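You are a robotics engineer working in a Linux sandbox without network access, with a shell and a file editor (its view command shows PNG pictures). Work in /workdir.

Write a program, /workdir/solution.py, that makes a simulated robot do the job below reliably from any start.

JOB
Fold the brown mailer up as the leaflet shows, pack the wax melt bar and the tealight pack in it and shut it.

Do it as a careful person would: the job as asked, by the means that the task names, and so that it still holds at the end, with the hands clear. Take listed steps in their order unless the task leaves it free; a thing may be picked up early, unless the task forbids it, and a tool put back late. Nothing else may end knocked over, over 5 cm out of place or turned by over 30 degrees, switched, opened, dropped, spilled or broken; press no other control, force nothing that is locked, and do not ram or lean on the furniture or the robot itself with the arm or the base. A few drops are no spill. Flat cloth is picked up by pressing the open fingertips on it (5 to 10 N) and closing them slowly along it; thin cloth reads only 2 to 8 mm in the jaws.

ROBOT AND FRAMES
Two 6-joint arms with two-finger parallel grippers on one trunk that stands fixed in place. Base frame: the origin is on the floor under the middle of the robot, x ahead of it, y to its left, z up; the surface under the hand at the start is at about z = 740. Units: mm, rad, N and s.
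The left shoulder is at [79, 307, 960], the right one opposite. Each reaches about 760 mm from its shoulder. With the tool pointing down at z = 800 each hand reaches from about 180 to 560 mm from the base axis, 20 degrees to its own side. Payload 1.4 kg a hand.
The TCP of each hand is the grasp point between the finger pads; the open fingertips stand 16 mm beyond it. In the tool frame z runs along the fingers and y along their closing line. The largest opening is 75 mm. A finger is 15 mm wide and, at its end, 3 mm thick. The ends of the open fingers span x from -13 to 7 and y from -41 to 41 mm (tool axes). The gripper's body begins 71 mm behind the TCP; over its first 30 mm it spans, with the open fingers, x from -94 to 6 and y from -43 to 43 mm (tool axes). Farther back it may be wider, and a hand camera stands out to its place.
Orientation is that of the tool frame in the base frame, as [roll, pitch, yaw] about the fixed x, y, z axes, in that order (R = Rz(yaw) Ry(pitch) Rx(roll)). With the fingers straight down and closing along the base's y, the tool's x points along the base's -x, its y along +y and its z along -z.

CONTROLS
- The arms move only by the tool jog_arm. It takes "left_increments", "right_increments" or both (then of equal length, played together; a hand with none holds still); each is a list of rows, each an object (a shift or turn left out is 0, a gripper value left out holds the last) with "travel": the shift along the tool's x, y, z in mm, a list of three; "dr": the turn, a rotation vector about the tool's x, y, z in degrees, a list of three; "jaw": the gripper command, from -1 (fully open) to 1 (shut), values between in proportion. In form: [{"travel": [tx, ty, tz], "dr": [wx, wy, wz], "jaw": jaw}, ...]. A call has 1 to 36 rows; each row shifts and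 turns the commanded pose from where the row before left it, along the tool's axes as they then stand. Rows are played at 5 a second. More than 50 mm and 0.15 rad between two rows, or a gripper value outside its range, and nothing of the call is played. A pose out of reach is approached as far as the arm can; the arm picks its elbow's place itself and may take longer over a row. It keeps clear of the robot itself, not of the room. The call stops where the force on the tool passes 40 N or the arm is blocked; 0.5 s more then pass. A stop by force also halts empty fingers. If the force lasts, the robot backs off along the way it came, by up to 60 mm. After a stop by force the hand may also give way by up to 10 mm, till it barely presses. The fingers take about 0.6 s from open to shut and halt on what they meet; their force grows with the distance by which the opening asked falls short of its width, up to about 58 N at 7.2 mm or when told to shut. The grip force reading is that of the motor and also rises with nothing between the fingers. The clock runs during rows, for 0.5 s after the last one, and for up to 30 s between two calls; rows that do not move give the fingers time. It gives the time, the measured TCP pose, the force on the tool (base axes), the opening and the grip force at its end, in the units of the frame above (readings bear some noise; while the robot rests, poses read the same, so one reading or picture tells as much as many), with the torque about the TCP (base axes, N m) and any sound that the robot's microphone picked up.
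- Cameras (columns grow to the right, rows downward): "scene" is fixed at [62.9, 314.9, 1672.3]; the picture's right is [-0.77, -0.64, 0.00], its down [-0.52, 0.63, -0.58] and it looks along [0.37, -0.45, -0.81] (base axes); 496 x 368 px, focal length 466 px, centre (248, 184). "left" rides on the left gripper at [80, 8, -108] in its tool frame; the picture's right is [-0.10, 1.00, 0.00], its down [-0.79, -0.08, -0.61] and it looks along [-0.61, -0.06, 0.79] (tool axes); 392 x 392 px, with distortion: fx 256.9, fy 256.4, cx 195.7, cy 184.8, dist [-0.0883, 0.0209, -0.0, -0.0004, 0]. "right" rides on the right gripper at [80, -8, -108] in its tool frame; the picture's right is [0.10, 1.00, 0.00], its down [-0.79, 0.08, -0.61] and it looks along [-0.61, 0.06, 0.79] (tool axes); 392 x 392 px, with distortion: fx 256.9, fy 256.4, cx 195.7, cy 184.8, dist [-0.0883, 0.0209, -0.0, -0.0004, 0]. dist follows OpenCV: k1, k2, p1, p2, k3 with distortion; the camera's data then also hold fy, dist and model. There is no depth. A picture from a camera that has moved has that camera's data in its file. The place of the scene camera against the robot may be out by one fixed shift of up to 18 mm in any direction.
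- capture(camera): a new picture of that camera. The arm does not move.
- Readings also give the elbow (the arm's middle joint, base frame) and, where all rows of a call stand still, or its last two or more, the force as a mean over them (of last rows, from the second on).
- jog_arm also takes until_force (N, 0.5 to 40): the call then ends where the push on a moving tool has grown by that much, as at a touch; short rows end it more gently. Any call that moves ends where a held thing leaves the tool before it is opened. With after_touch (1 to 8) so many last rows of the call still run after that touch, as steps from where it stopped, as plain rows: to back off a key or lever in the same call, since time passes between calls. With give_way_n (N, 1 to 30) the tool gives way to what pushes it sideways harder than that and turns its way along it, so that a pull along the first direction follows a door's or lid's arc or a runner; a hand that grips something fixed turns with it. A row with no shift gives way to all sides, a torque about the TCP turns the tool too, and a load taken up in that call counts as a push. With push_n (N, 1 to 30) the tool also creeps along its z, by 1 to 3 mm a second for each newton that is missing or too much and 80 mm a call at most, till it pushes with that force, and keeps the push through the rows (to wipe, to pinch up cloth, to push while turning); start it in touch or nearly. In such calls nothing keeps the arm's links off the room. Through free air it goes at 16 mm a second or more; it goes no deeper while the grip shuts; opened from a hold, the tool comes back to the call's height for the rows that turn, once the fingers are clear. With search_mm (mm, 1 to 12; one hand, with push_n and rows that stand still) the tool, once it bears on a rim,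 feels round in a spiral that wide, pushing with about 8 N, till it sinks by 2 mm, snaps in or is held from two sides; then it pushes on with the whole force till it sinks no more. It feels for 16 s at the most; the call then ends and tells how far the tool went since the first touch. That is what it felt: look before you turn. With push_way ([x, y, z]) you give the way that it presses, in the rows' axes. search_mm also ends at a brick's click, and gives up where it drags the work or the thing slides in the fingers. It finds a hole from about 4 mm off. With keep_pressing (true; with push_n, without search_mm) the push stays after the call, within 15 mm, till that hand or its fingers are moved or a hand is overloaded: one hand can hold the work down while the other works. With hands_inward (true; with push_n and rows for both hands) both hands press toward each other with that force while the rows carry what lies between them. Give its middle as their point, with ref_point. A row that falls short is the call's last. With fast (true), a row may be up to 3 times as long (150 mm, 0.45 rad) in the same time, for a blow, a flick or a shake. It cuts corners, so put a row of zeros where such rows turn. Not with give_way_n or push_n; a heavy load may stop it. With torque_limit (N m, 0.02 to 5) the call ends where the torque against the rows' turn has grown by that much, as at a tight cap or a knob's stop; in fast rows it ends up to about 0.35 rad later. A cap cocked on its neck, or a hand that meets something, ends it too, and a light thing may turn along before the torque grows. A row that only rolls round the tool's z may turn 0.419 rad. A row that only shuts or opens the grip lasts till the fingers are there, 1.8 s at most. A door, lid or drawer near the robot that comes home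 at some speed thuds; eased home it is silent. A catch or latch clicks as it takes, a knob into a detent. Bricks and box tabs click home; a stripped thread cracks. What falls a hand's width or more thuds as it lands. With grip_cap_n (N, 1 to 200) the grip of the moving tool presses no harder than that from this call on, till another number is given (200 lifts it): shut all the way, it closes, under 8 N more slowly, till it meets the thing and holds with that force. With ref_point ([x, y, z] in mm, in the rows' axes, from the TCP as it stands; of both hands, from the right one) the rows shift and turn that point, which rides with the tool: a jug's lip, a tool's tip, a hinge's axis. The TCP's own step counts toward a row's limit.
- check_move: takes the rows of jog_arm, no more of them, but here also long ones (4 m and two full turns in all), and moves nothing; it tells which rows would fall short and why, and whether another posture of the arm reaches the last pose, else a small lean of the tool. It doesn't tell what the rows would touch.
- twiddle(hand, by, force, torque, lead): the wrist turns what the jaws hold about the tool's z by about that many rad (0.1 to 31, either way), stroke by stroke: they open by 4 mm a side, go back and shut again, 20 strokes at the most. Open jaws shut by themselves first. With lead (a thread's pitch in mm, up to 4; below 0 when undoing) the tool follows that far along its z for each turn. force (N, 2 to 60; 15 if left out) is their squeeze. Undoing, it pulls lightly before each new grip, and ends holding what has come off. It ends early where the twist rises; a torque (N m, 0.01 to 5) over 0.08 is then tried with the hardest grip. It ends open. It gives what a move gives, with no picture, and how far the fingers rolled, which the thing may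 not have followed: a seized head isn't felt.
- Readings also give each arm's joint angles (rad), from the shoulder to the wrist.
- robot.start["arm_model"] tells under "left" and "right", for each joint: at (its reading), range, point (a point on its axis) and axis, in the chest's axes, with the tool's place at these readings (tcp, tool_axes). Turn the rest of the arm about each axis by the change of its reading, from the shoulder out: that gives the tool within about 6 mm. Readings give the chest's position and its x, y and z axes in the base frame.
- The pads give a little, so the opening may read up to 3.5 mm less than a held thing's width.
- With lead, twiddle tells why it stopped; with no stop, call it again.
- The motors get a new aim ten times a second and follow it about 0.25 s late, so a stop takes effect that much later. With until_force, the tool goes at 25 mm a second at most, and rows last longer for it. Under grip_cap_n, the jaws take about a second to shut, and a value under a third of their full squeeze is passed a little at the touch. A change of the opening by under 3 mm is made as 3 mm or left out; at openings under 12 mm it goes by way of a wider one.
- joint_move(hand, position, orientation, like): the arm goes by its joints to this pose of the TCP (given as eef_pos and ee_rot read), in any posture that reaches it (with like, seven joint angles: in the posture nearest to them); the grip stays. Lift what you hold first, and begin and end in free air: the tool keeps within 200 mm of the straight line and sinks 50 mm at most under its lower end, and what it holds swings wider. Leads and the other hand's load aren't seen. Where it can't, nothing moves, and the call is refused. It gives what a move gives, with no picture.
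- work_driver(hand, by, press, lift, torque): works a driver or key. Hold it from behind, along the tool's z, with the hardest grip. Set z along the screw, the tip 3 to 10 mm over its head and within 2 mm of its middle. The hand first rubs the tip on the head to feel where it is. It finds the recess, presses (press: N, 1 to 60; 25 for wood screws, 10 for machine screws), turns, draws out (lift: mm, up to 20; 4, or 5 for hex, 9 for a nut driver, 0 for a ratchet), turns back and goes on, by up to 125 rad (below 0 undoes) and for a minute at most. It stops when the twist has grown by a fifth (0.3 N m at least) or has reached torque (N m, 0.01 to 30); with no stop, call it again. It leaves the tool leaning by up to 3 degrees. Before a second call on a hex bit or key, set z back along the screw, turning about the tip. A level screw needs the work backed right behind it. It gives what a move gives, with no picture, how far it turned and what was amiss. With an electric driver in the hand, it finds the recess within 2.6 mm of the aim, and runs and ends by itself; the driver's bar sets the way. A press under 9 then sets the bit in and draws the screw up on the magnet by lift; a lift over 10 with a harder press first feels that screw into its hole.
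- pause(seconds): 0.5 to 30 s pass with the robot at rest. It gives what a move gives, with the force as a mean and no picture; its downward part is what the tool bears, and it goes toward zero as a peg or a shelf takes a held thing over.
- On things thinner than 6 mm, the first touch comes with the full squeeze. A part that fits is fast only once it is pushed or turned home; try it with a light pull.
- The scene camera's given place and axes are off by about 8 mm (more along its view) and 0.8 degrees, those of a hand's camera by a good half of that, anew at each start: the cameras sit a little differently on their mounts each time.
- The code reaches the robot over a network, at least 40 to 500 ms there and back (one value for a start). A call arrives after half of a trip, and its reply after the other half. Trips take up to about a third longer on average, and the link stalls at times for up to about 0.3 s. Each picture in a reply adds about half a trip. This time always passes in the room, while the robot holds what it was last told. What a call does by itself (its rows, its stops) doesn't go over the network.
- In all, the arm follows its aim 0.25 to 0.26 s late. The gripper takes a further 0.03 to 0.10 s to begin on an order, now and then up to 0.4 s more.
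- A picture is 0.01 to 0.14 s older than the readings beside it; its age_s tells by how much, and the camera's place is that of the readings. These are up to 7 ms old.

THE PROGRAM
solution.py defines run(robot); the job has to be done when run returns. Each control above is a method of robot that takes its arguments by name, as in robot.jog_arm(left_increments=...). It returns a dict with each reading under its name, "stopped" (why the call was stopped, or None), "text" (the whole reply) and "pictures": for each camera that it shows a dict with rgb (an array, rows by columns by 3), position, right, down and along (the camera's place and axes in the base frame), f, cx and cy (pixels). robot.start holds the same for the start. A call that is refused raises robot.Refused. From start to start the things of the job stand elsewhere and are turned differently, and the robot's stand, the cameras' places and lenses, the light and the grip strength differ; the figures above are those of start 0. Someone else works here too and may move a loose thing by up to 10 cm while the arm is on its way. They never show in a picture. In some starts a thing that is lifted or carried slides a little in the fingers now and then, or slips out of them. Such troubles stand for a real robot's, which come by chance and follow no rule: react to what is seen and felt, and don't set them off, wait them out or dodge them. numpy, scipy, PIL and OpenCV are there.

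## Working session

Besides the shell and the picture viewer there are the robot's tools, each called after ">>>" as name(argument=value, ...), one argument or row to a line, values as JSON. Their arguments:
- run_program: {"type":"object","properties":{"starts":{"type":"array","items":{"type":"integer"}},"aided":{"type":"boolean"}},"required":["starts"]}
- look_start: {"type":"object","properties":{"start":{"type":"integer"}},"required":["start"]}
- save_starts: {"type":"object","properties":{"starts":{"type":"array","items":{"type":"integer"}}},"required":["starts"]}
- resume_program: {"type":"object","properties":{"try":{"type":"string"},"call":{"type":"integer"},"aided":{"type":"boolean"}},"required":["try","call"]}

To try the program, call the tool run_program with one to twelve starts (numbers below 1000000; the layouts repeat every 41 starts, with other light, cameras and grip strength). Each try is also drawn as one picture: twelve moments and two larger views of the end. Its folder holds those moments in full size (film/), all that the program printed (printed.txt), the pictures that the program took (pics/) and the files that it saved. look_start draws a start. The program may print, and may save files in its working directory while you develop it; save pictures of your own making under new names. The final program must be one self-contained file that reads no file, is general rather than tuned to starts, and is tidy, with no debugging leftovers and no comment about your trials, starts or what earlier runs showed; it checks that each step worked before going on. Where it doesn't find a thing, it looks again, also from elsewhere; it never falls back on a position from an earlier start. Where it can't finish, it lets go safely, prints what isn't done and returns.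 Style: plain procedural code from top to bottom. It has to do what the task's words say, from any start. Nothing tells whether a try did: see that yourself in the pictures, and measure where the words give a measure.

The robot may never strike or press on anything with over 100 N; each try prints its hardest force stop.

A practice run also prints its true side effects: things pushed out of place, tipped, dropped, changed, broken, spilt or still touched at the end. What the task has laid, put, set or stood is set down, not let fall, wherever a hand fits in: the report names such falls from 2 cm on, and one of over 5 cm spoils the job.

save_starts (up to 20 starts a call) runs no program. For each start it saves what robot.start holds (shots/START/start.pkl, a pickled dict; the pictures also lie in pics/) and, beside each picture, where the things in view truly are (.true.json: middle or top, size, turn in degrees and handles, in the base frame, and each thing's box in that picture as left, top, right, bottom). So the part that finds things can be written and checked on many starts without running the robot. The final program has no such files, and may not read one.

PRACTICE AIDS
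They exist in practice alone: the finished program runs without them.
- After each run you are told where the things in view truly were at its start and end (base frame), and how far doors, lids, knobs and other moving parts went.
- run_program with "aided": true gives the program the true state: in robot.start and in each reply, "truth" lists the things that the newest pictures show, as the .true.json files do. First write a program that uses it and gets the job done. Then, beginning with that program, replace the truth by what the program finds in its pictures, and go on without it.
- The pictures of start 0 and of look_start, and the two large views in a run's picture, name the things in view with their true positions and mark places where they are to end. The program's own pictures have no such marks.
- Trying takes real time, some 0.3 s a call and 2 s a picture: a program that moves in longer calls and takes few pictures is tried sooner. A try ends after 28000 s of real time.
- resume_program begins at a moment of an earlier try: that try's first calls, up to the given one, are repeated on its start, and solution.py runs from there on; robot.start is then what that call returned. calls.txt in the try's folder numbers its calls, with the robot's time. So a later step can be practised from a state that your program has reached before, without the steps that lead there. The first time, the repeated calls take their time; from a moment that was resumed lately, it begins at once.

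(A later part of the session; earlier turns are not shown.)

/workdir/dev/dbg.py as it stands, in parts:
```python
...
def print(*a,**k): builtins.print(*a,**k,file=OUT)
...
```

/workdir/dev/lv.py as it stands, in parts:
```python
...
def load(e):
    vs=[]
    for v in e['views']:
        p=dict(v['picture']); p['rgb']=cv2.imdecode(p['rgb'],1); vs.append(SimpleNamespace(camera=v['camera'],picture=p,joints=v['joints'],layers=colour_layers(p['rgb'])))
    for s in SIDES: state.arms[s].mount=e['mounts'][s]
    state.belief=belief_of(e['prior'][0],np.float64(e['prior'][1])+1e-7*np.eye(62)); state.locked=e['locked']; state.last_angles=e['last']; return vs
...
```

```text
truly, at the end (base frame, mm): brown mailer right wall top middle [405.0, -99.0, 804.0], turned to 93.7 degrees (shut 90.0, open 0.0); brown mailer left wall top middle [381.0, 70.0, 804.0], turned to 92.4 degrees (shut 90.0, open 0.0); brown mailer right outer wall middle [406.0, -102.0, 773.0], turned to 89.6 degrees (shut 90.0, open 0.0); brown mailer right lid wing middle [405.0, -88.0, 779.0], turned to 97.0 degrees (shut 90.0, open 0.0); brown mailer right inner wall middle [405.0, -95.0, 773.0], turned to 85.6 degrees (shut 90.0, open 0.0); brown mailer left outer wall middle [381.0, 73.0, 773.0], turned to 89.6 degrees (shut 90.0, open 0.0); brown mailer left inner wall middle [382.0, 66.0, 774.0], turned to 86.9 degrees (shut 90.0, open 0.0); brown mailer left lid wing middle [385.0, 56.0, 780.0], turned to 103.2 degrees (shut 90.0, open 0.0); brown mailer lid middle [394.0, -15.0, 802.0], turned to 91.5 degrees (shut 90.0, open 0.0); brown mailer front wall middle [342.0, -22.0, 773.0], turned to 89.2 degrees (shut 90.0, open 0.0); brown mailer tuck flap middle [345.0, -22.0, 772.0], turned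 to 88.1 degrees (shut 90.0, open 0.0); brown mailer back wall middle [444.0, -8.0, 773.0], turned to 91.2 degrees (shut 90.0, open 0.0); lavender pane middle [503.0, 420.0, 807.0], turned -90.0 degrees; heather pane middle [623.0, 420.0, 807.0], turned -90.0 degrees; mailer leaflet middle [722.0, -107.0, 873.0], turned -92.0 degrees
truly, parts that move: brown mailer right front ear turns from 90 (shut) to 0 (open) degrees: -0 at the start, -24.6 to 149.8 on the way, 89.4 at the end; brown mailer right outer wall turns from 90 (shut) to 0 (open) degrees: -0 at the start, -0 to 90.4 on the way, 89.6 at the end; brown mailer front wall turns from 90 (shut) to 0 (open) degrees: 0 at the start, 0 to 145.4 on the way, 89.2 at the end; brown mailer right wall top turns from 90 (shut) to 0 (open) degrees: -0 at the start, -0.4 to 99.3 on the way, 93.7 at the end; brown mailer right inner wall turns from 90 (shut) to 0 (open) degrees: -0 at the start, -0.3 to 111.9 on the way, 85.6 at the end; brown mailer left inner wall turns from 90 (shut) to 0 (open) degrees: -0 at the start, -0 to 111.6 on the way, 86.9 at the end; brown mailer left wall top turns from 90 (shut) to 0 (open) degrees: -0 at the start, -0 to 95.2 on the way, 92.4 at the end; brown mailer right back ear turns from 90 (shut) to 0 (open) degrees: 0 at the start, -5.7 to 137.7 on the way, 89.4 at the end
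END

start 67: the program ran to its end; ended at 556 s after 264 calls; force stops 0; side effects: order box is still touched; picture: runs/107_start67/film.png
truly, at the start (base frame, mm): brown mailer middle [397.0, -144.0, 741.0], turned -41.0 degrees; wax melt bar middle [391.0, 209.0, 749.0], turned -96.0 degrees; brown mailer inside top [399.0, -141.0, 743.0], turned -41.0 degrees; tealight pack middle [392.0, -364.0, 749.0], turned -92.0 degrees; brown mailer front wall middle [342.0, -206.0, 741.0], turned to 0.0 degrees (shut 90.0, open 0.0); brown mailer left front ear middle [262.0, -134.0, 741.0], turned to -0.0 degrees (shut 90.0, open 0.0); brown mailer right front ear middle [424.0, -276.0, 741.0], turned to -0.0 degrees (shut 90.0, open 0.0); brown mailer left outer wall middle [306.0, -65.0, 741.0], turned to -0.0 degrees (shut 90.0, open 0.0); brown mailer right outer wall middle [487.0, -222.0, 741.0], turned to -0.0 degrees (shut 90.0, open 0.0); brown mailer left inner wall middle [254.0, -20.0, 741.0], turned to -0.0 degrees (shut 90.0, open 0.0); brown mailer left wall top middle [280.0, -42.0, 741.0], turned to -0.0 degrees (shut 90.0, open 0.0); brown mailer right wall top middle [513.0, -245.0, 741.0], turned to -0.0 degrees (shut 90.0, open 0.0); brown mailer back wall middle [451.0, -81.0, 741.0], turned to -0.0 degrees (shut 90.0, open 0.0); brown mailer left back ear middle [369.0, -11.0, 741.0], turned to 0.0 degrees (shut 90.0, open 0.0); brown mailer right back ear middle [531.0, -153.0, 741.0], turned to 0.0 degrees (shut 90.0, open 0.0); brown mailer right inner wall middle [539.0, -267.0, 741.0], turned to -0.0 degrees (shut 90.0, open 0.0)
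truly, at the end (base frame, mm): brown mailer middle [407.0, -126.0, 741.0], turned 4.0 degrees; wax melt bar middle [380.0, 194.0, 749.0], turned -86.0 degrees; brown mailer inside top [406.0, -122.0, 743.0], turned 4.0 degrees; tealight pack middle [392.0, -364.0, 749.0], turned -92.0 degrees; brown mailer front wall middle [412.0, -208.0, 742.0], turned to 0.0 degrees (shut 90.0, open 0.0); brown mailer back wall middle [401.0, -43.0, 741.0], turned to -0.0 degrees (shut 90.0, open 0.0); brown mailer right outer wall middle [526.0, -117.0, 742.0], turned to 0.0 degrees (shut 90.0, open 0.0); brown mailer left outer wall middle [287.0, -134.0, 741.0], turned to 0.0 degrees (shut 90.0, open 0.0); brown mailer right front ear middle [519.0, -200.0, 742.0], turned to 0.0 degrees (shut 90.0, open 0.0); brown mailer left front ear middle [305.0, -214.0, 742.0], turned to 0.0 degrees (shut 90.0, open 0.0); brown mailer right back ear middle [508.0, -37.0, 742.0], turned to 0.0 degrees (shut 90.0, open 0.0); brown mailer left back ear middle [294.0, -52.0, 742.0], turned to 0.0 degrees (shut 90.0, open 0.0); brown mailer right wall top middle [561.0, -115.0, 742.0], turned to -0.0 degrees (shut 90.0, open 0.0); brown mailer lid middle [395.0, 39.0, 742.0], turned to 0.0 degrees (shut 90.0, open 0.0); brown mailer right inner wall middle [595.0, -113.0, 741.0], turned to 0.0 degrees (shut 90.0, open 0.0); brown mailer tuck flap middle [390.0, 116.0, 742.0], turned to -0.0 degrees (shut 90.0, open 0.0)
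truly, parts that move: brown mailer front wall turns from 90 (shut) to 0 (open) degrees: 0 at the start, 0 to 0 on the way, 0 at the end; brown mailer left front ear turns from 90 (shut) to 0 (open) degrees: -0 at the start, -0 to 0.1 on the way, 0 at the end; brown mailer right front ear turns from 90 (shut) to 0 (open) degrees: -0 at the start, -0 to 0.1 on the way, 0 at the end; brown mailer left outer wall turns from 90 (shut) to 0 (open) degrees: -0 at the start, -0 to -0 on the way, 0 at the end; brown mailer right outer wall turns from 90 (shut) to 0 (open) degrees: -0 at the start, -0 to -0 on the way, 0 at the end; brown mailer left inner wall turns from 90 (shut) to 0 (open) degrees: -0 at the start, -0 to -0 on the way, -0 at the end; brown mailer left wall top turns from 90 (shut) to 0 (open) degrees: -0 at the start, -0 to -0 on the way, 0 at the end; brown mailer right wall top turns from 90 (shut) to 0 (open) degrees: -0 at the start, -0 to -0 on the way, -0 at the end
crease_flap: the lid does not come off the table
crease_flap: the lid does not come off the table
crease_flap: the lid does not come off the table

start 49: the program ran to its end; ended at 875 s after 420 calls; force stops 1, the hardest at 40 N; side effects: none; picture: runs/107_start49/film.png
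truly, at the start (base frame, mm): brown mailer middle [450.0, 124.0, 741.0], turned -66.0 degrees; wax melt bar middle [454.0, 404.0, 749.0], turned -87.0 degrees; brown mailer inside top [454.0, 126.0, 743.0], turned -66.0 degrees; tealight pack middle [427.0, -265.0, 749.0], turned -88.0 degrees; brown mailer right front ear middle [419.0, -7.0, 741.0], turned to -0.0 degrees (shut 90.0, open 0.0); brown mailer front wall middle [375.0, 90.0, 741.0], turned to 0.0 degrees (shut 90.0, open 0.0); brown mailer right outer wall middle [499.0, 14.0, 741.0], turned to -0.0 degrees (shut 90.0, open 0.0); brown mailer right wall top middle [513.0, -18.0, 741.0], turned to -0.0 degrees (shut 90.0, open 0.0); brown mailer left front ear middle [332.0, 189.0, 741.0], turned to -0.0 degrees (shut 90.0, open 0.0); brown mailer right inner wall middle [527.0, -49.0, 741.0], turned to -0.0 degrees (shut 90.0, open 0.0); lavender pane middle [603.0, 570.0, 807.0], turned -90.0 degrees; brown mailer left outer wall middle [401.0, 234.0, 741.0], turned to -0.0 degrees (shut 90.0, open 0.0); brown mailer right back ear middle [568.0, 59.0, 741.0], turned to 0.0 degrees (shut 90.0, open 0.0); brown mailer left inner wall middle [374.0, 296.0, 741.0], turned to -0.0 degrees (shut 90.0, open 0.0); heather pane middle [603.0, 695.0, 807.0], turned -90.0 degrees; brown mailer back wall middle [526.0, 158.0, 741.0], turned to -0.0 degrees (shut 90.0, open 0.0)
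truly, at the end (base frame, mm): brown mailer right wall top middle [387.0, -110.0, 804.0], turned to 94.0 degrees (shut 90.0, open 0.0); brown mailer right outer wall middle [387.0, -113.0, 773.0], turned to 89.6 degrees (shut 90.0, open 0.0); brown mailer right lid wing middle [388.0, -98.0, 779.0], turned to 98.8 degrees (shut 90.0, open 0.0); brown mailer right inner wall middle [387.0, -106.0, 773.0], turned to 85.4 degrees (shut 90.0, open 0.0); brown mailer left wall top middle [376.0, 60.0, 804.0], turned to 92.7 degrees (shut 90.0, open 0.0); brown mailer lid middle [382.0, -25.0, 802.0], turned to 91.5 degrees (shut 90.0, open 0.0); brown mailer left outer wall middle [376.0, 63.0, 773.0], turned to 89.6 degrees (shut 90.0, open 0.0); brown mailer left inner wall middle [376.0, 56.0, 774.0], turned to 86.6 degrees (shut 90.0, open 0.0); brown mailer left lid wing middle [379.0, 47.0, 780.0], turned to 103.1 degrees (shut 90.0, open 0.0); brown mailer front wall middle [330.0, -28.0, 773.0], turned to 89.2 degrees (shut 90.0, open 0.0); brown mailer tuck flap middle [333.0, -28.0, 772.0], turned to 88.1 degrees (shut 90.0, open 0.0); brown mailer back wall middle [432.0, -22.0, 773.0], turned to 91.2 degrees (shut 90.0, open 0.0)
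truly, parts that move: brown mailer right front ear turns from 90 (shut) to 0 (open) degrees: -0 at the start, -19.5 to 145.3 on the way, 89.4 at the end; brown mailer front wall turns from 90 (shut) to 0 (open) degrees: 0 at the start, 0 to 143.6 on the way, 89.2 at the end; brown mailer right outer wall turns from 90 (shut) to 0 (open) degrees: -0 at the start, -0 to 90.4 on the way, 89.6 at the end; brown mailer right wall top turns from 90 (shut) to 0 (open) degrees: -0 at the start, -0 to 99.3 on the way, 94 at the end; brown mailer left front ear turns from 90 (shut) to 0 (open) degrees: -0 at the start, -19.5 to 147.8 on the way, 89.4 at the end; brown mailer right inner wall turns from 90 (shut) to 0 (open) degrees: -0 at the start, -0 to 109.8 on the way, 85.4 at the end; brown mailer left outer wall turns from 90 (shut) to 0 (open) degrees: -0 at the start, -0 to 90.4 on the way, 89.6 at the end; brown mailer right back ear turns from 90 (shut) to 0 (open) degrees: 0 at the start, -4.7 to 140 on the way, 89.5 at the end
shut_lid: a move was stopped: stopped in row 4 (right hand): the force on the to
END

start 68: the program ran to its end; ended at 1009 s after 411 calls; force stops 0; side effects: none; picture: runs/107_start68/film.png
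truly, at the start (base frame, mm): brown mailer middle [507.0, 88.0, 741.0], turned 149.0 degrees; wax melt bar middle [525.0, 331.0, 749.0], turned -79.0 degrees; brown mailer inside top [505.0, 85.0, 743.0], turned 149.0 degrees; tealight pack middle [480.0, -256.0, 749.0], turned -101.0 degrees; brown mailer tuck flap middle [381.0, -119.0, 741.0], turned to -0.0 degrees (shut 90.0, open 0.0); brown mailer right lid wing middle [336.0, 0.0, 741.0], turned to 0.0 degrees (shut 90.0, open 0.0); brown mailer lid middle [421.0, -52.0, 741.0], turned to -0.0 degrees (shut 90.0, open 0.0); brown mailer right back ear middle [373.0, 75.0, 741.0], turned to 0.0 degrees (shut 90.0, open 0.0); brown mailer back wall middle [464.0, 17.0, 741.0], turned to -0.0 degrees (shut 90.0, open 0.0); brown mailer left lid wing middle [507.0, -104.0, 741.0], turned to 0.0 degrees (shut 90.0, open 0.0); brown mailer left back ear middle [556.0, -38.0, 741.0], turned to 0.0 degrees (shut 90.0, open 0.0); brown mailer right outer wall middle [405.0, 151.0, 741.0], turned to -0.0 degrees (shut 90.0, open 0.0); brown mailer right wall top middle [375.0, 169.0, 741.0], turned to -0.0 degrees (shut 90.0, open 0.0); brown mailer right inner wall middle [346.0, 187.0, 741.0], turned to -0.0 degrees (shut 90.0, open 0.0); brown mailer left outer wall middle [609.0, 26.0, 741.0], turned to -0.0 degrees (shut 90.0, open 0.0); brown mailer right front ear middle [458.0, 214.0, 741.0], turned to -0.0 degrees (shut 90.0, open 0.0)
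truly, at the end (base frame, mm): brown mailer right wall top middle [410.0, -97.0, 804.0], turned to 93.6 degrees (shut 90.0, open 0.0); brown mailer left wall top middle [388.0, 72.0, 804.0], turned to 92.5 degrees (shut 90.0, open 0.0); brown mailer right outer wall middle [410.0, -101.0, 773.0], turned to 89.6 degrees (shut 90.0, open 0.0); brown mailer right lid wing middle [410.0, -86.0, 779.0], turned to 97.4 degrees (shut 90.0, open 0.0); brown mailer right inner wall middle [409.0, -94.0, 773.0], turned to 85.8 degrees (shut 90.0, open 0.0); brown mailer left outer wall middle [388.0, 75.0, 773.0], turned to 89.6 degrees (shut 90.0, open 0.0); brown mailer left inner wall middle [389.0, 68.0, 774.0], turned to 86.9 degrees (shut 90.0, open 0.0); brown mailer left lid wing middle [392.0, 58.0, 780.0], turned to 103.2 degrees (shut 90.0, open 0.0); brown mailer lid middle [399.0, -13.0, 802.0], turned to 91.5 degrees (shut 90.0, open 0.0); brown mailer front wall middle [348.0, -19.0, 773.0], turned to 89.2 degrees (shut 90.0, open 0.0); brown mailer tuck flap middle [351.0, -19.0, 772.0], turned to 88.1 degrees (shut 90.0, open 0.0); brown mailer back wall middle [450.0, -7.0, 773.0], turned to 91.2 degrees (shut 90.0, open 0.0)
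truly, parts that move: brown mailer tuck flap turns from 90 (shut) to 0 (open) degrees: -0 at the start, -0 to 120.1 on the way, 88.1 at the end; brown mailer right lid wing turns from 90 (shut) to 0 (open) degrees: 0 at the start, 0 to 163.7 on the way, 97.4 at the end; brown mailer lid turns from 90 (shut) to 0 (open) degrees: -0 at the start, -61.5 to 91.5 on the way, 91.5 at the end; brown mailer right back ear turns from 90 (shut) to 0 (open) degrees: 0 at the start, -5 to 140 on the way, 89.4 at the end; brown mailer back wall turns from 90 (shut) to 0 (open) degrees: -0 at the start, -0.9 to 96 on the way, 91.2 at the end; brown mailer left lid wing turns from 90 (shut) to 0 (open) degrees: 0 at the start, 0 to 172 on the way, 103.2 at the end; brown mailer left back ear turns from 90 (shut) to 0 (open) degrees: 0 at the start, -3.3 to 139 on the way, 89.5 at the end; brown mailer right outer wall turns from 90 (shut) to 0 (open) degrees: -0 at the start, -0 to 90.4 on the way, 89.6 at the end
END

start 78: the program ran to its end; ended at 849 s after 394 calls; force stops 0; side effects: none; picture: runs/107_start78/film.png
truly, at the start (base frame, mm): brown mailer middle [418.0, 85.0, 741.0], turned -105.0 degrees; wax melt bar middle [419.0, 374.0, 749.0], turned -96.0 degrees; brown mailer inside top [422.0, 84.0, 743.0], turned -105.0 degrees; tealight pack middle [405.0, -258.0, 749.0], turned -86.0 degrees; brown mailer front wall middle [338.0, 107.0, 741.0], turned to 0.0 degrees (shut 90.0, open 0.0); brown mailer left front ear middle [367.0, 211.0, 741.0], turned to -0.0 degrees (shut 90.0, open 0.0); brown mailer right front ear middle [311.0, 3.0, 741.0], turned to -0.0 degrees (shut 90.0, open 0.0); brown mailer right inner wall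 middle [368.0, -97.0, 741.0], turned to -0.0 degrees (shut 90.0, open 0.0); brown mailer right wall top middle [377.0, -64.0, 741.0], turned to -0.0 degrees (shut 90.0, open 0.0); brown mailer right outer wall middle [386.0, -30.0, 741.0], turned to -0.0 degrees (shut 90.0, open 0.0); brown mailer left outer wall middle [449.0, 201.0, 741.0], turned to -0.0 degrees (shut 90.0, open 0.0); brown mailer left wall top middle [458.0, 235.0, 741.0], turned to -0.0 degrees (shut 90.0, open 0.0); brown mailer left inner wall middle [467.0, 268.0, 741.0], turned to -0.0 degrees (shut 90.0, open 0.0); brown mailer back wall middle [498.0, 64.0, 741.0], turned to -0.0 degrees (shut 90.0, open 0.0); brown mailer right back ear middle [468.0, -40.0, 741.0], turned to 0.0 degrees (shut 90.0, open 0.0); brown mailer left back ear middle [525.0, 168.0, 741.0], turned to 0.0 degrees (shut 90.0, open 0.0)
truly, at the end (base frame, mm): brown mailer right wall top middle [399.0, -100.0, 804.0], turned to 94.0 degrees (shut 90.0, open 0.0); brown mailer left wall top middle [389.0, 70.0, 804.0], turned to 92.7 degrees (shut 90.0, open 0.0); brown mailer right outer wall middle [399.0, -103.0, 773.0], turned to 89.6 degrees (shut 90.0, open 0.0); brown mailer right lid wing middle [400.0, -89.0, 779.0], turned to 96.6 degrees (shut 90.0, open 0.0); brown mailer right inner wall middle [398.0, -96.0, 773.0], turned to 85.3 degrees (shut 90.0, open 0.0); brown mailer left outer wall middle [389.0, 74.0, 773.0], turned to 89.6 degrees (shut 90.0, open 0.0); brown mailer left inner wall middle [389.0, 66.0, 774.0], turned to 86.7 degrees (shut 90.0, open 0.0); brown mailer lid middle [394.0, -15.0, 802.0], turned to 91.5 degrees (shut 90.0, open 0.0); brown mailer front wall middle [342.0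, -18.0, 773.0], turned to 89.2 degrees (shut 90.0, open 0.0); brown mailer tuck flap middle [345.0, -18.0, 772.0], turned to 88.1 degrees (shut 90.0, open 0.0); brown mailer back wall middle [445.0, -12.0, 773.0], turned to 91.2 degrees (shut 90.0, open 0.0)
truly, parts that move: brown mailer front wall turns from 90 (shut) to 0 (open) degrees: 0 at the start, 0 to 142.6 on the way, 89.2 at the end; brown mailer left front ear turns from 90 (shut) to 0 (open) degrees: -0 at the start, -16.9 to 143.5 on the way, 89.4 at the end; brown mailer right front ear turns from 90 (shut) to 0 (open) degrees: -0 at the start, -16.9 to 148 on the way, 89.4 at the end; brown mailer right inner wall turns from 90 (shut) to 0 (open) degrees: -0 at the start, -0 to 110 on the way, 85.3 at the end; brown mailer right wall top turns from 90 (shut) to 0 (open) degrees: -0 at the start, -0.1 to 99.4 on the way, 94 at the end; brown mailer right outer wall turns from 90 (shut) to 0 (open) degrees: -0 at the start, -0 to 90.4 on the way, 89.6 at the end; brown mailer left outer wall turns from 90 (shut) to 0 (open) degrees: -0 at the start, -0 to 90.4 on the way, 89.6 at the end; brown mailer left wall top turns from 90 (shut) to 0 (open) degrees: -0 at the start, -0.1 to 94.3 on the way, 92.7 at the end
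END

start 43: the program ran to its end; ended at 846 s after 405 calls; force stops 0; side effects: none; picture: runs/107_start43/film.png
truly, at the start (base frame, mm): brown mailer middle [287.0, -116.0, 741.0], turned -115.0 degrees; wax melt bar middle [368.0, 229.0, 749.0], turned -93.0 degrees; brown mailer inside top [290.0, -118.0, 743.0], turned -115.0 degrees; tealight pack middle [355.0, -368.0, 749.0], turned -83.0 degrees; brown mailer right back ear middle [315.0, -248.0, 741.0], turned to 0.0 degrees (shut 90.0, open 0.0); brown mailer right outer wall middle [236.0, -225.0, 741.0], turned to -0.0 degrees (shut 90.0, open 0.0); brown mailer left front ear middle [259.0, 16.0, 741.0], turned to -0.0 degrees (shut 90.0, open 0.0); brown mailer right wall top middle [221.0, -256.0, 741.0], turned to -0.0 degrees (shut 90.0, open 0.0); brown mailer right lid wing middle [393.0, -277.0, 741.0], turned to 0.0 degrees (shut 90.0, open 0.0); brown mailer left outer wall middle [338.0, -7.0, 741.0], turned to -0.0 degrees (shut 90.0, open 0.0); brown mailer right inner wall middle [206.0, -287.0, 741.0], turned to -0.0 degrees (shut 90.0, open 0.0); brown mailer left wall top middle [353.0, 24.0, 741.0], turned to -0.0 degrees (shut 90.0, open 0.0); brown mailer back wall middle [362.0, -151.0, 741.0], turned to -0.0 degrees (shut 90.0, open 0.0); brown mailer left inner wall middle [367.0, 55.0, 741.0], turned to -0.0 degrees (shut 90.0, open 0.0); brown mailer lid middle [436.0, -186.0, 741.0], turned to -0.0 degrees (shut 90.0, open 0.0); brown mailer front wall middle [212.0, -81.0, 741.0], turned to 0.0 degrees (shut 90.0, open 0.0)
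truly, at the end (base frame, mm): brown mailer right wall top middle [395.0, -105.0, 804.0], turned to 93.6 degrees (shut 90.0, open 0.0); brown mailer left wall top middle [388.0, 66.0, 804.0], turned to 92.4 degrees (shut 90.0, open 0.0); brown mailer right outer wall middle [395.0, -108.0, 773.0], turned to 89.6 degrees (shut 90.0, open 0.0); brown mailer right lid wing middle [396.0, -93.0, 779.0], turned to 98.8 degrees (shut 90.0, open 0.0); brown mailer right inner wall middle [394.0, -101.0, 773.0], turned to 85.8 degrees (shut 90.0, open 0.0); brown mailer left outer wall middle [388.0, 69.0, 773.0], turned to 89.6 degrees (shut 90.0, open 0.0); brown mailer left inner wall middle [388.0, 62.0, 774.0], turned to 86.9 degrees (shut 90.0, open 0.0); brown mailer left lid wing middle [390.0, 52.0, 780.0], turned to 103.2 degrees (shut 90.0, open 0.0); brown mailer lid middle [392.0, -20.0, 802.0], turned to 91.5 degrees (shut 90.0, open 0.0); brown mailer front wall middle [340.0, -22.0, 773.0], turned to 89.2 degrees (shut 90.0, open 0.0); brown mailer tuck flap middle [343.0, -21.0, 772.0], turned to 88.1 degrees (shut 90.0, open 0.0); brown mailer back wall middle [442.0, -18.0, 773.0], turned to 91.2 degrees (shut 90.0, open 0.0); lavender pane middle [503.0, 420.0, 807.0], turned -90.0 degrees; heather pane middle [503.0, 545.0, 807.0], turned -90.0 degrees; mailer leaflet middle [727.0, -78.0, 873.0], turned -91.0 degrees
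truly, parts that move: brown mailer right back ear turns from 90 (shut) to 0 (open) degrees: 0 at the start, -4.8 to 136.1 on the way, 89.5 at the end; brown mailer right outer wall turns from 90 (shut) to 0 (open) degrees: -0 at the start, -0 to 90.4 on the way, 89.6 at the end; brown mailer left front ear turns from 90 (shut) to 0 (open) degrees: -0 at the start, -22.2 to 142.8 on the way, 89.4 at the end; brown mailer right wall top turns from 90 (shut) to 0 (open) degrees: -0 at the start, -0.1 to 99 on the way, 93.6 at the end; brown mailer right lid wing turns from 90 (shut) to 0 (open) degrees: 0 at the start, 0 to 165.8 on the way, 98.8 at the end; brown mailer left outer wall turns from 90 (shut) to 0 (open) degrees: -0 at the start, -0 to 91 on the way, 89.6 at the end; brown mailer right inner wall turns from 90 (shut) to 0 (open) degrees: -0 at the start, -0 to 111.3 on the way, 85.8 at the end; brown mailer left wall top turns from 90 (shut) to 0 (open) degrees: -0 at the start, -0 to 94.5 on the way, 92.4 at the end
END

start 54: the program ran to its end; ended at 883 s after 413 calls; force stops 0; side effects: none; picture: runs/107_start54/film.png
truly, at the start (base frame, mm): brown mailer middle [363.0, -36.0, 741.0], turned -131.0 degrees; wax melt bar middle [414.0, 246.0, 749.0], turned -91.0 degrees; brown mailer inside top [366.0, -39.0, 743.0], turned -131.0 degrees; tealight pack middle [379.0, -358.0, 749.0], turned -68.0 degrees; brown mailer left front ear middle [373.0, 98.0, 741.0], turned to -0.0 degrees (shut 90.0, open 0.0); brown mailer front wall middle [301.0, 18.0, 741.0], turned to 0.0 degrees (shut 90.0, open 0.0); brown mailer left outer wall middle [442.0, 54.0, 741.0], turned to -0.0 degrees (shut 90.0, open 0.0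); brown mailer left wall top middle [465.0, 80.0, 741.0], turned to -0.0 degrees (shut 90.0, open 0.0); brown mailer left inner wall middle [488.0, 106.0, 741.0], turned to -0.0 degrees (shut 90.0, open 0.0); brown mailer right front ear middle [231.0, -63.0, 741.0], turned to -0.0 degrees (shut 90.0, open 0.0); brown mailer right wall top middle [261.0, -153.0, 741.0], turned to -0.0 degrees (shut 90.0, open 0.0); brown mailer right inner wall middle [239.0, -178.0, 741.0], turned to -0.0 degrees (shut 90.0, open 0.0); brown mailer left back ear middle [496.0, -9.0, 741.0], turned to 0.0 degrees (shut 90.0, open 0.0); brown mailer right outer wall middle [284.0, -126.0, 741.0], turned to -0.0 degrees (shut 90.0, open 0.0); brown mailer back wall middle [426.0, -91.0, 741.0], turned to -0.0 degrees (shut 90.0, open 0.0); brown mailer right back ear middle [354.0, -171.0, 741.0], turned to 0.0 degrees (shut 90.0, open 0.0)
truly, at the end (base frame, mm): brown mailer right wall top middle [403.0, -90.0, 805.0], turned to 83.0 degrees (shut 90.0, open 0.0); brown mailer left wall top middle [382.0, 79.0, 804.0], turned to 92.5 degrees (shut 90.0, open 0.0); brown mailer right outer wall middle [403.0, -93.0, 773.0], turned to 89.6 degrees (shut 90.0, open 0.0); brown mailer right inner wall middle [402.0, -86.0, 775.0], turned to 96.3 degrees (shut 90.0, open 0.0); brown mailer right lid wing middle [403.0, -78.0, 779.0], turned to 98.1 degrees (shut 90.0, open 0.0); brown mailer left outer wall middle [381.0, 83.0, 773.0], turned to 89.6 degrees (shut 90.0, open 0.0); brown mailer left inner wall middle [382.0, 76.0, 774.0], turned to 86.8 degrees (shut 90.0, open 0.0); brown mailer left lid wing middle [385.0, 66.0, 780.0], turned to 103.2 degrees (shut 90.0, open 0.0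); brown mailer lid middle [393.0, -5.0, 802.0], turned to 91.5 degrees (shut 90.0, open 0.0); brown mailer front wall middle [341.0, -11.0, 773.0], turned to 89.2 degrees (shut 90.0, open 0.0); brown mailer tuck flap middle [344.0, -11.0, 772.0], turned to 88.1 degrees (shut 90.0, open 0.0); brown mailer back wall middle [443.0, 1.0, 773.0], turned to 91.2 degrees (shut 90.0, open 0.0); heather pane middle [673.0, 420.0, 807.0], turned -90.0 degrees
truly, parts that move: brown mailer left front ear turns from 90 (shut) to 0 (open) degrees: -0 at the start, -23.2 to 141.1 on the way, 89.4 at the end; brown mailer front wall turns from 90 (shut) to 0 (open) degrees: 0 at the start, 0 to 144.9 on the way, 89.2 at the end; brown mailer left outer wall turns from 90 (shut) to 0 (open) degrees: -0 at the start, -0 to 90.4 on the way, 89.6 at the end; brown mailer left wall top turns from 90 (shut) to 0 (open) degrees: -0 at the start, -0.1 to 94.9 on the way, 92.5 at the end; brown mailer left inner wall turns from 90 (shut) to 0 (open) degrees: -0 at the start, -0 to 111.5 on the way, 86.8 at the end; brown mailer right front ear turns from 90 (shut) to 0 (open) degrees: -0 at the start, -23.2 to 146.3 on the way, 89.4 at the end; brown mailer right wall top turns from 90 (shut) to 0 (open) degrees: -0 at the start, -0.1 to 99.3 on the way, 83 at the end; brown mailer right inner wall turns from 90 (shut) to 0 (open) degrees: -0 at the start, -0 to 108.2 on the way, 96.3 at the end
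END
```

```bash
cd /workdir/dev; sed -n 1,30p ../runs/107_start67/dev.txt | cut -c1-160; echo ......; sed -n '/^shut_lid/,$p' ../runs/107_start49/dev.txt | cut -c1-200; sed -n '/^def squeeze_flap/,/^def look_at_lid/p' job.py; python3 - <<'EOF'
import pickle
for k in (1003,52,53,43):
    LOG,_=pickle.load(open(f'../runs/107_start{k}/log.pkl','rb')); last=None; out=[]
    for L in LOG:
        t=L['seen'].get('mailer leaflet'); m=L['seen']['brown mailer']
        if t and t['centre']!=last: last=t['centre']; out.append((L['step'],t['call'],last[:2],m['centre'][:2],m['yaw']))
    print(k,out)
EOF
```

```text
calibrate 0 c0
  mount left 1.34
  mount right 1.62
survey 8 c3
  L0 c7 q0.73* [397 -144 y-41] 
crease_flap 9 c7
  L1 c13 q0.74 [432 -110 y-18] 
  L2 c19 q0.70 [421 -120 y1] 
  L3 c25 q0.80 [406 -127 y4] 
  L4 c28 q0.67 [406 -127 y4] 
  L5 c48 q0.74 [406 -127 y4] 
  L6 c64 q0.78 [406 -127 y4] 
  L7 c80 q0.79 [406 -127 y4] 
  L8 c96 q0.79 [406 -127 y4] 
TROUBLE the lid does not come off the table
  L9 c109 q0.79* [406 -127 y4] 
crease_flap 208 c109
  L10 c112 q0.68 [406 -127 y4] 
  L11 c132 q0.78 [406 -127 y4] 
  L12 c148 q0.79 [406 -127 y4] 
  L13 c164 q0.78 [406 -126 y4] 
  L14 c180 q0.78 [406 -126 y4] 
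TROUBLE the lid does not come off the table
  L15 c193 q0.80* [406 -126 y4] 
crease_flap 390 c193
  L16 c196 q0.68 [406 -126 y4]  | rt~-9
  L17 c216 q0.78 [406 -126 y4]  | rt~-10 ri~10
  L18 c232 q0.78 [406 -126 y4]  | rt~-10 ri~10
  L19 c248 q0.79 [407 -126 y4]  | rt~-10 ri~10
  L20 c264 q0.77 [407 -126 y4]  | rt~-10 ri~10
......
shut_lid 749 c356
  L40 c359 q0.50 [393 -23 y-86]  | lt~85 li~95 rt~84 ri~93
  L41 c362 q0.60 [393 -23 y-86]  | lt~85 li~95 rt~84
  L42 c366 q0.47 [383 -24 y-86]  | d[9 -6 -2] | lt~85 li~95 rt~84 ri~94
  L43 c370 q0.66 [382 -24 y-86] flap=110 lid=44 | d[8 -7 -2] | lt~85 li~95 rt~84 ri~94
 r goal [ -3.6  -8.3 107.1] err [4.1 0.5 0.6] felt [-0.6  2.3 -1.8] [382 -24 y-86] 
 l goal [-3.1 57.2 42.8] err [2.1 3.5 8.1] felt [ 0.6 -2.8 -0.9] [382 -24 y-86] 
  L44 c373 q0.60 [382 -24 y-86] flap=115 | d[7 -7 -1] | lt~85 li~95 rt~84 ri~94
 r goal [  1.2  -7.1 106.4] err [1.6 2.5 1.1] felt [-0.6  4.8 -3.6] [382 -24 y-86] 
 l goal [-2.9 57.2 42.2] err [1.4 2.9 6.4] felt [-0.2 -4.1 -1.3] [382 -24 y-86] 
  L45 c376 q0.51 [382 -24 y-86] lid=74 | d[8 -7 -1] | lt~85 li~95 rt~84 ri~94
 r goal [  1.3 -18.9  73.4] err [ 1.8  1.  -2.3] felt [ 2.9 -0.3  5.4] [382 -24 y-86] 
 l goal [-2.5 57.2 42. ] err [1.2 2.9 6. ] felt [-0.2 -4.  -1.2] [382 -24 y-86] 
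    .tucked [379 -25 y-86] flap=94 lid=86
  L46 c380 q0.68 [378 -26 y-86]  | d[7 -6 -2] | lt~84 li~96 rt~84 ri~94
STOP stopped in row 4 (right hand): the force on the tool passed its limit at 40 N (the readings are from after the stop); the commanded pose is now the me
TROUBLE a move was stopped: stopped in row 4 (right hand): the force on the tool passed its limit at 40 N (the readings are from after the stop); the commanded pose is now the measured one
IK left miss 5 lean 15 [0.07, 1.02, 0.68, 1.5, 0.83, 0.05]
IK left miss 9 lean 13 [0.06, 0.93, 0.68, 1.5, 1.03, 0.04]
  L47 c398 q0.49* [382 -25 y-86] flap=88 lid=92 | d[2 -7 0] | back~82 lt~84 li~96 rt~84 ri~94
shut_lid 819 c398
  L48 c401 q0.31 [382 -25 y-86]  | d[5 -6 0] | back~84 lt~84 li~96 rt~83 ri~94
  L49 c404 q0.37 [382 -25 y-86]  | d[3 -7 -1] | back~84 lt~84 li~96 rt~83 ri~94
    .pressed [382 -25 y-86] 
  L50 c410 q0.53 [382 -25 y-86]  | lt~84 li~96 rt~83 ri~94
IK left miss 0 lean 14 [-0.08, 0.66, 1.24, 1.5, 0.73, -0.11]
IK right miss 0 lean 7 [-0.48, 0.27, 1.68, 1.5, 0.67, -2.02]
def squeeze_flap():
    """Bend the tuck flap in so far that its edge passes behind the front wall. Gives the push that this takes."""
    lid, flap, push, held = state.angles["lid"], state.angles["flap"], 3.0, goal("left")
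    move(speed=40, right=over_ridge(lid, flap))
    shares = np.linspace(0.2, 1, 5)
    for enough in (112, 108, 106, 104):
        move(speed=40, rest=3, left=[way(held, -0.6 * push * share * state.box[:3, 1]) for share in shares],
             right=[over_ridge(lid + (42 - lid) * np.sqrt(share), flap + (115 - flap) * share, 0, push * share)
                    for share in shares])
        expect(mm=2, degrees=1, lid=(44, 6), flap=(108, 12))
        look()
        show('right'); show('left')
        if state.angles["flap"] > enough:
            return push
        push, shares = push + min(0.16 * (117 - state.angles["flap"]), 2), [1]
    raise Trouble("the tuck flap does not bend in")


def tuck_flap():
    """Bring the lid down with the flap squeezed in; once that is well behind the front wall, its friction holds the lid."""
    push = squeeze_flap()
    path = (50, 58, 65, 70)
    for down in (2.5, 5, 7):
        move(speed=30, rest=2, right=[over_ridge(lid, 115, 0, push, down * (lid - 42) / 28) for lid in path])
        expect(mm=3, degrees=2, lid=(68, 6), flap=(112, 6))
        look()
        show('right'); show('left')
        path = path[-1:]
        if state.angles["lid"] > 66:
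            break
    move(speed=40, left=goal("left"), rest=2,
         right=[over_ridge(75, 104, 0, 0, down + 1, 25), over_lid(80, 56, force=6), over_lid(83, 58, force=9)])
    peek('tucked')
    move(speed=80, right=over_lid(78, 60, 45))
    expect(mm=6, degrees=3, lid=(84, 7), flap=(94, 6))
    look(TUCKED, SPRUNG)
    check("lid", 60)


def look_at_lid():
1003 [('shut_lid', 361, [729.0, -98.0], [403.0, -15.0], -85.0)]
52 [('crease_flap', 13, [709.0, -102.0], [337.0, -57.0], -88.0), ('crease_flap', 25, [716.0, -101.0], [399.0, -95.0], -19.0)]
53 [('crease_flap', 13, [721.0, -107.0], [382.0, -77.0], -20.0), ('shut_lid', 368, [722.0, -107.0], [393.0, -15.0], -82.0)]
43 []
```

View /workdir/runs/107_start67/film.png

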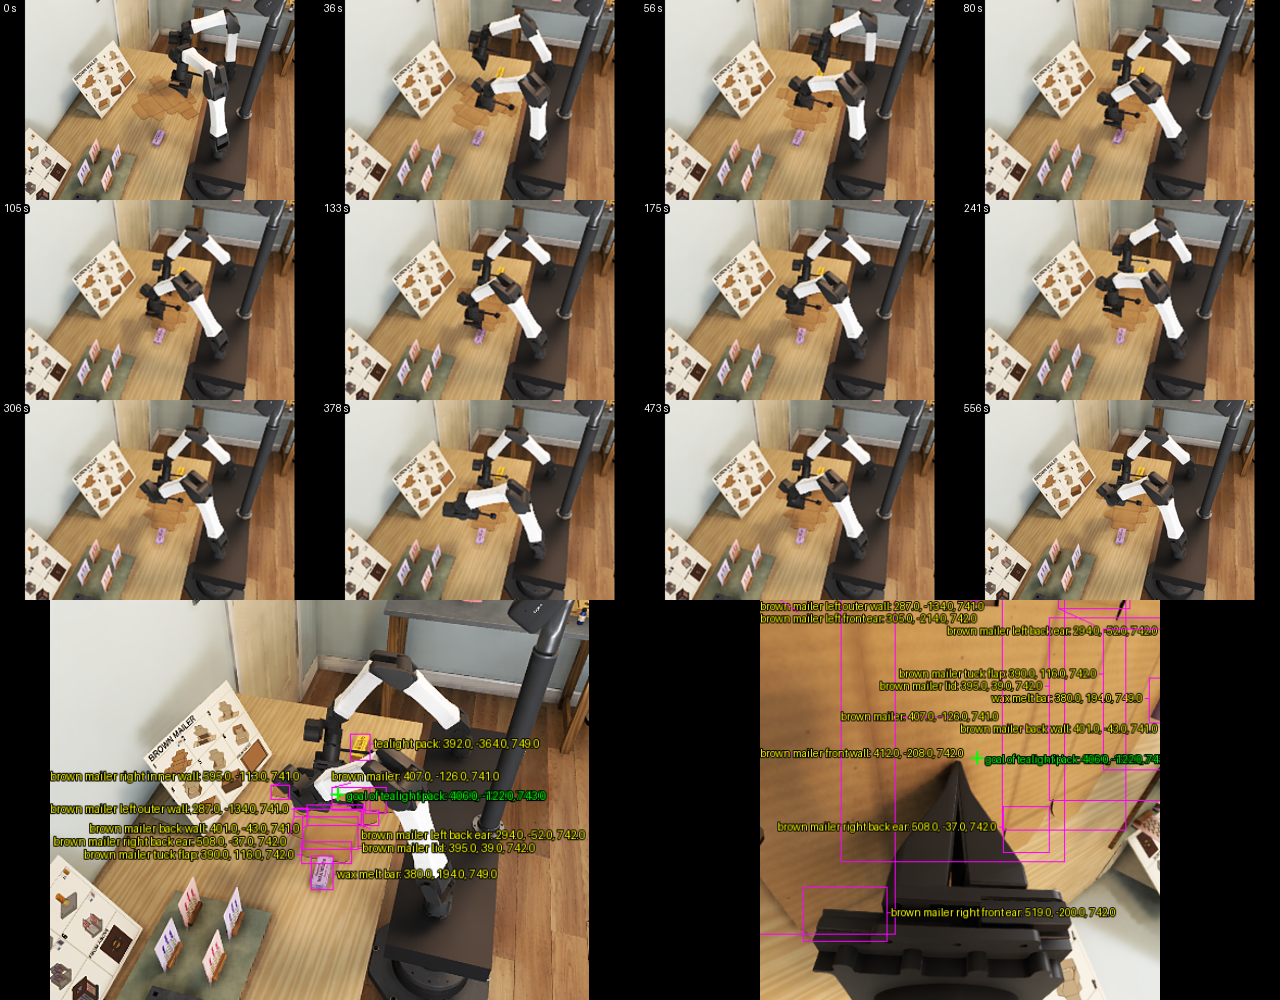

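```bash
cd /workdir/dev; ls; wc -l motion.py model.py see.py track.py job.py final.py; cat final.py; cat B; cat strip.py
```

```text
B
X
b.sh
clash.py
dbg.py
dry.py
e1.py
ed.py
exp.py
fin.py
final.py
from.py
it.py
it2.py
it3.py
items.py
job.py
job_087.py
job_101.py
job_102.py
job_103.py
job_104.py
job_105.py
job_n.py
kin.py
last.sh
lib0.py
loop.py
lv.py
main.py
mk.py
model.py
mont.py
motion.py
motion_105.py
motion_n.py
off.py
old
panes.py
plot.py
pv.py
r2.py
replay.py
room.py
see.py
see_102.py
see_105.py
sm.py
sol_105.py
sol_pre_wrap.py
steps.py
strip.py
t1.py
t10.py
t11.py
t12.py
t13.py
t14.py
t15.py
t16.py
t2.py
t3.py
t4.py
t5.py
t6.py
t7.py
t8.py
t9.py
track.py
track_101.py
track_105.py
truth.py
upto.py
v1.py
v2.py
vis0.py
w1.py
w2.py
w3.py
  330 motion.py
   50 model.py
  213 see.py
  236 track.py
 1029 job.py
   31 final.py
 1889 total


def carry_out(step):
    for attempt in range(4):
        try:
            if attempt:
                recover()
            step()
            return True
        except (Trouble, state.robot.Refused) as trouble:
            print(f"{step.__name__}: {trouble}")
    return False


def run(robot):
    set_up(robot)
    start_tracking()
    remaining = list(STEPS)
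    while remaining and carry_out(remaining[0]):
        remaining.pop(0)
    for side in SIDES:
        if state.arms[side].grip in ITEMS:
            with suppress(Trouble, robot.Refused):
                withdraw(side)
                put_back(side)
    with suppress(Trouble, robot.Refused):
        stand_clear()
    if remaining:
        print("Not done: " + ", ".join(step.__name__.replace("_", " ") for step in remaining))
    else:
        print("The mailer is folded, packed and shut.")
#!/bin/bash
cd /workdir/dev; ./b.sh "$@" motion.py model.py see.py track.py dbg.py job.py loop.py; python3 -m pyflakes ../solution.py 2>/dev/null | head; python3 -c "compile(open('../solution.py').read(),'s','exec')"
import re
text=''.join(open('/workdir/dev/'+f).read() for f in ('motion.py','model.py','see.py','track.py','job.py'))
out=[]
for line in text.split('\n'):
    s=line.strip()
    if re.match(r"(peek|show|report|report_item|report_packed|print)\(",s) or "print('IK'" in s: continue
    out.append(line)
text='\n'.join(out).replace("q, miss, lean = inverse(side, blend(start, point.pose, share), arm.goal, arm.error)","q = inverse(side, blend(start, point.pose, share), arm.goal, arm.error)[0]")
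head='"""Fold the mailer, pack the wax melt bar and the tealight pack in it, and shut it."""\n'
text=re.sub(r"\n+# -{20}", "\n\n\n# "+"-"*20, head+text+open('/workdir/dev/final.py').read())
open('/workdir/solution.py','w').write(text)
compile(open('/workdir/solution.py').read(),'s','exec')
```

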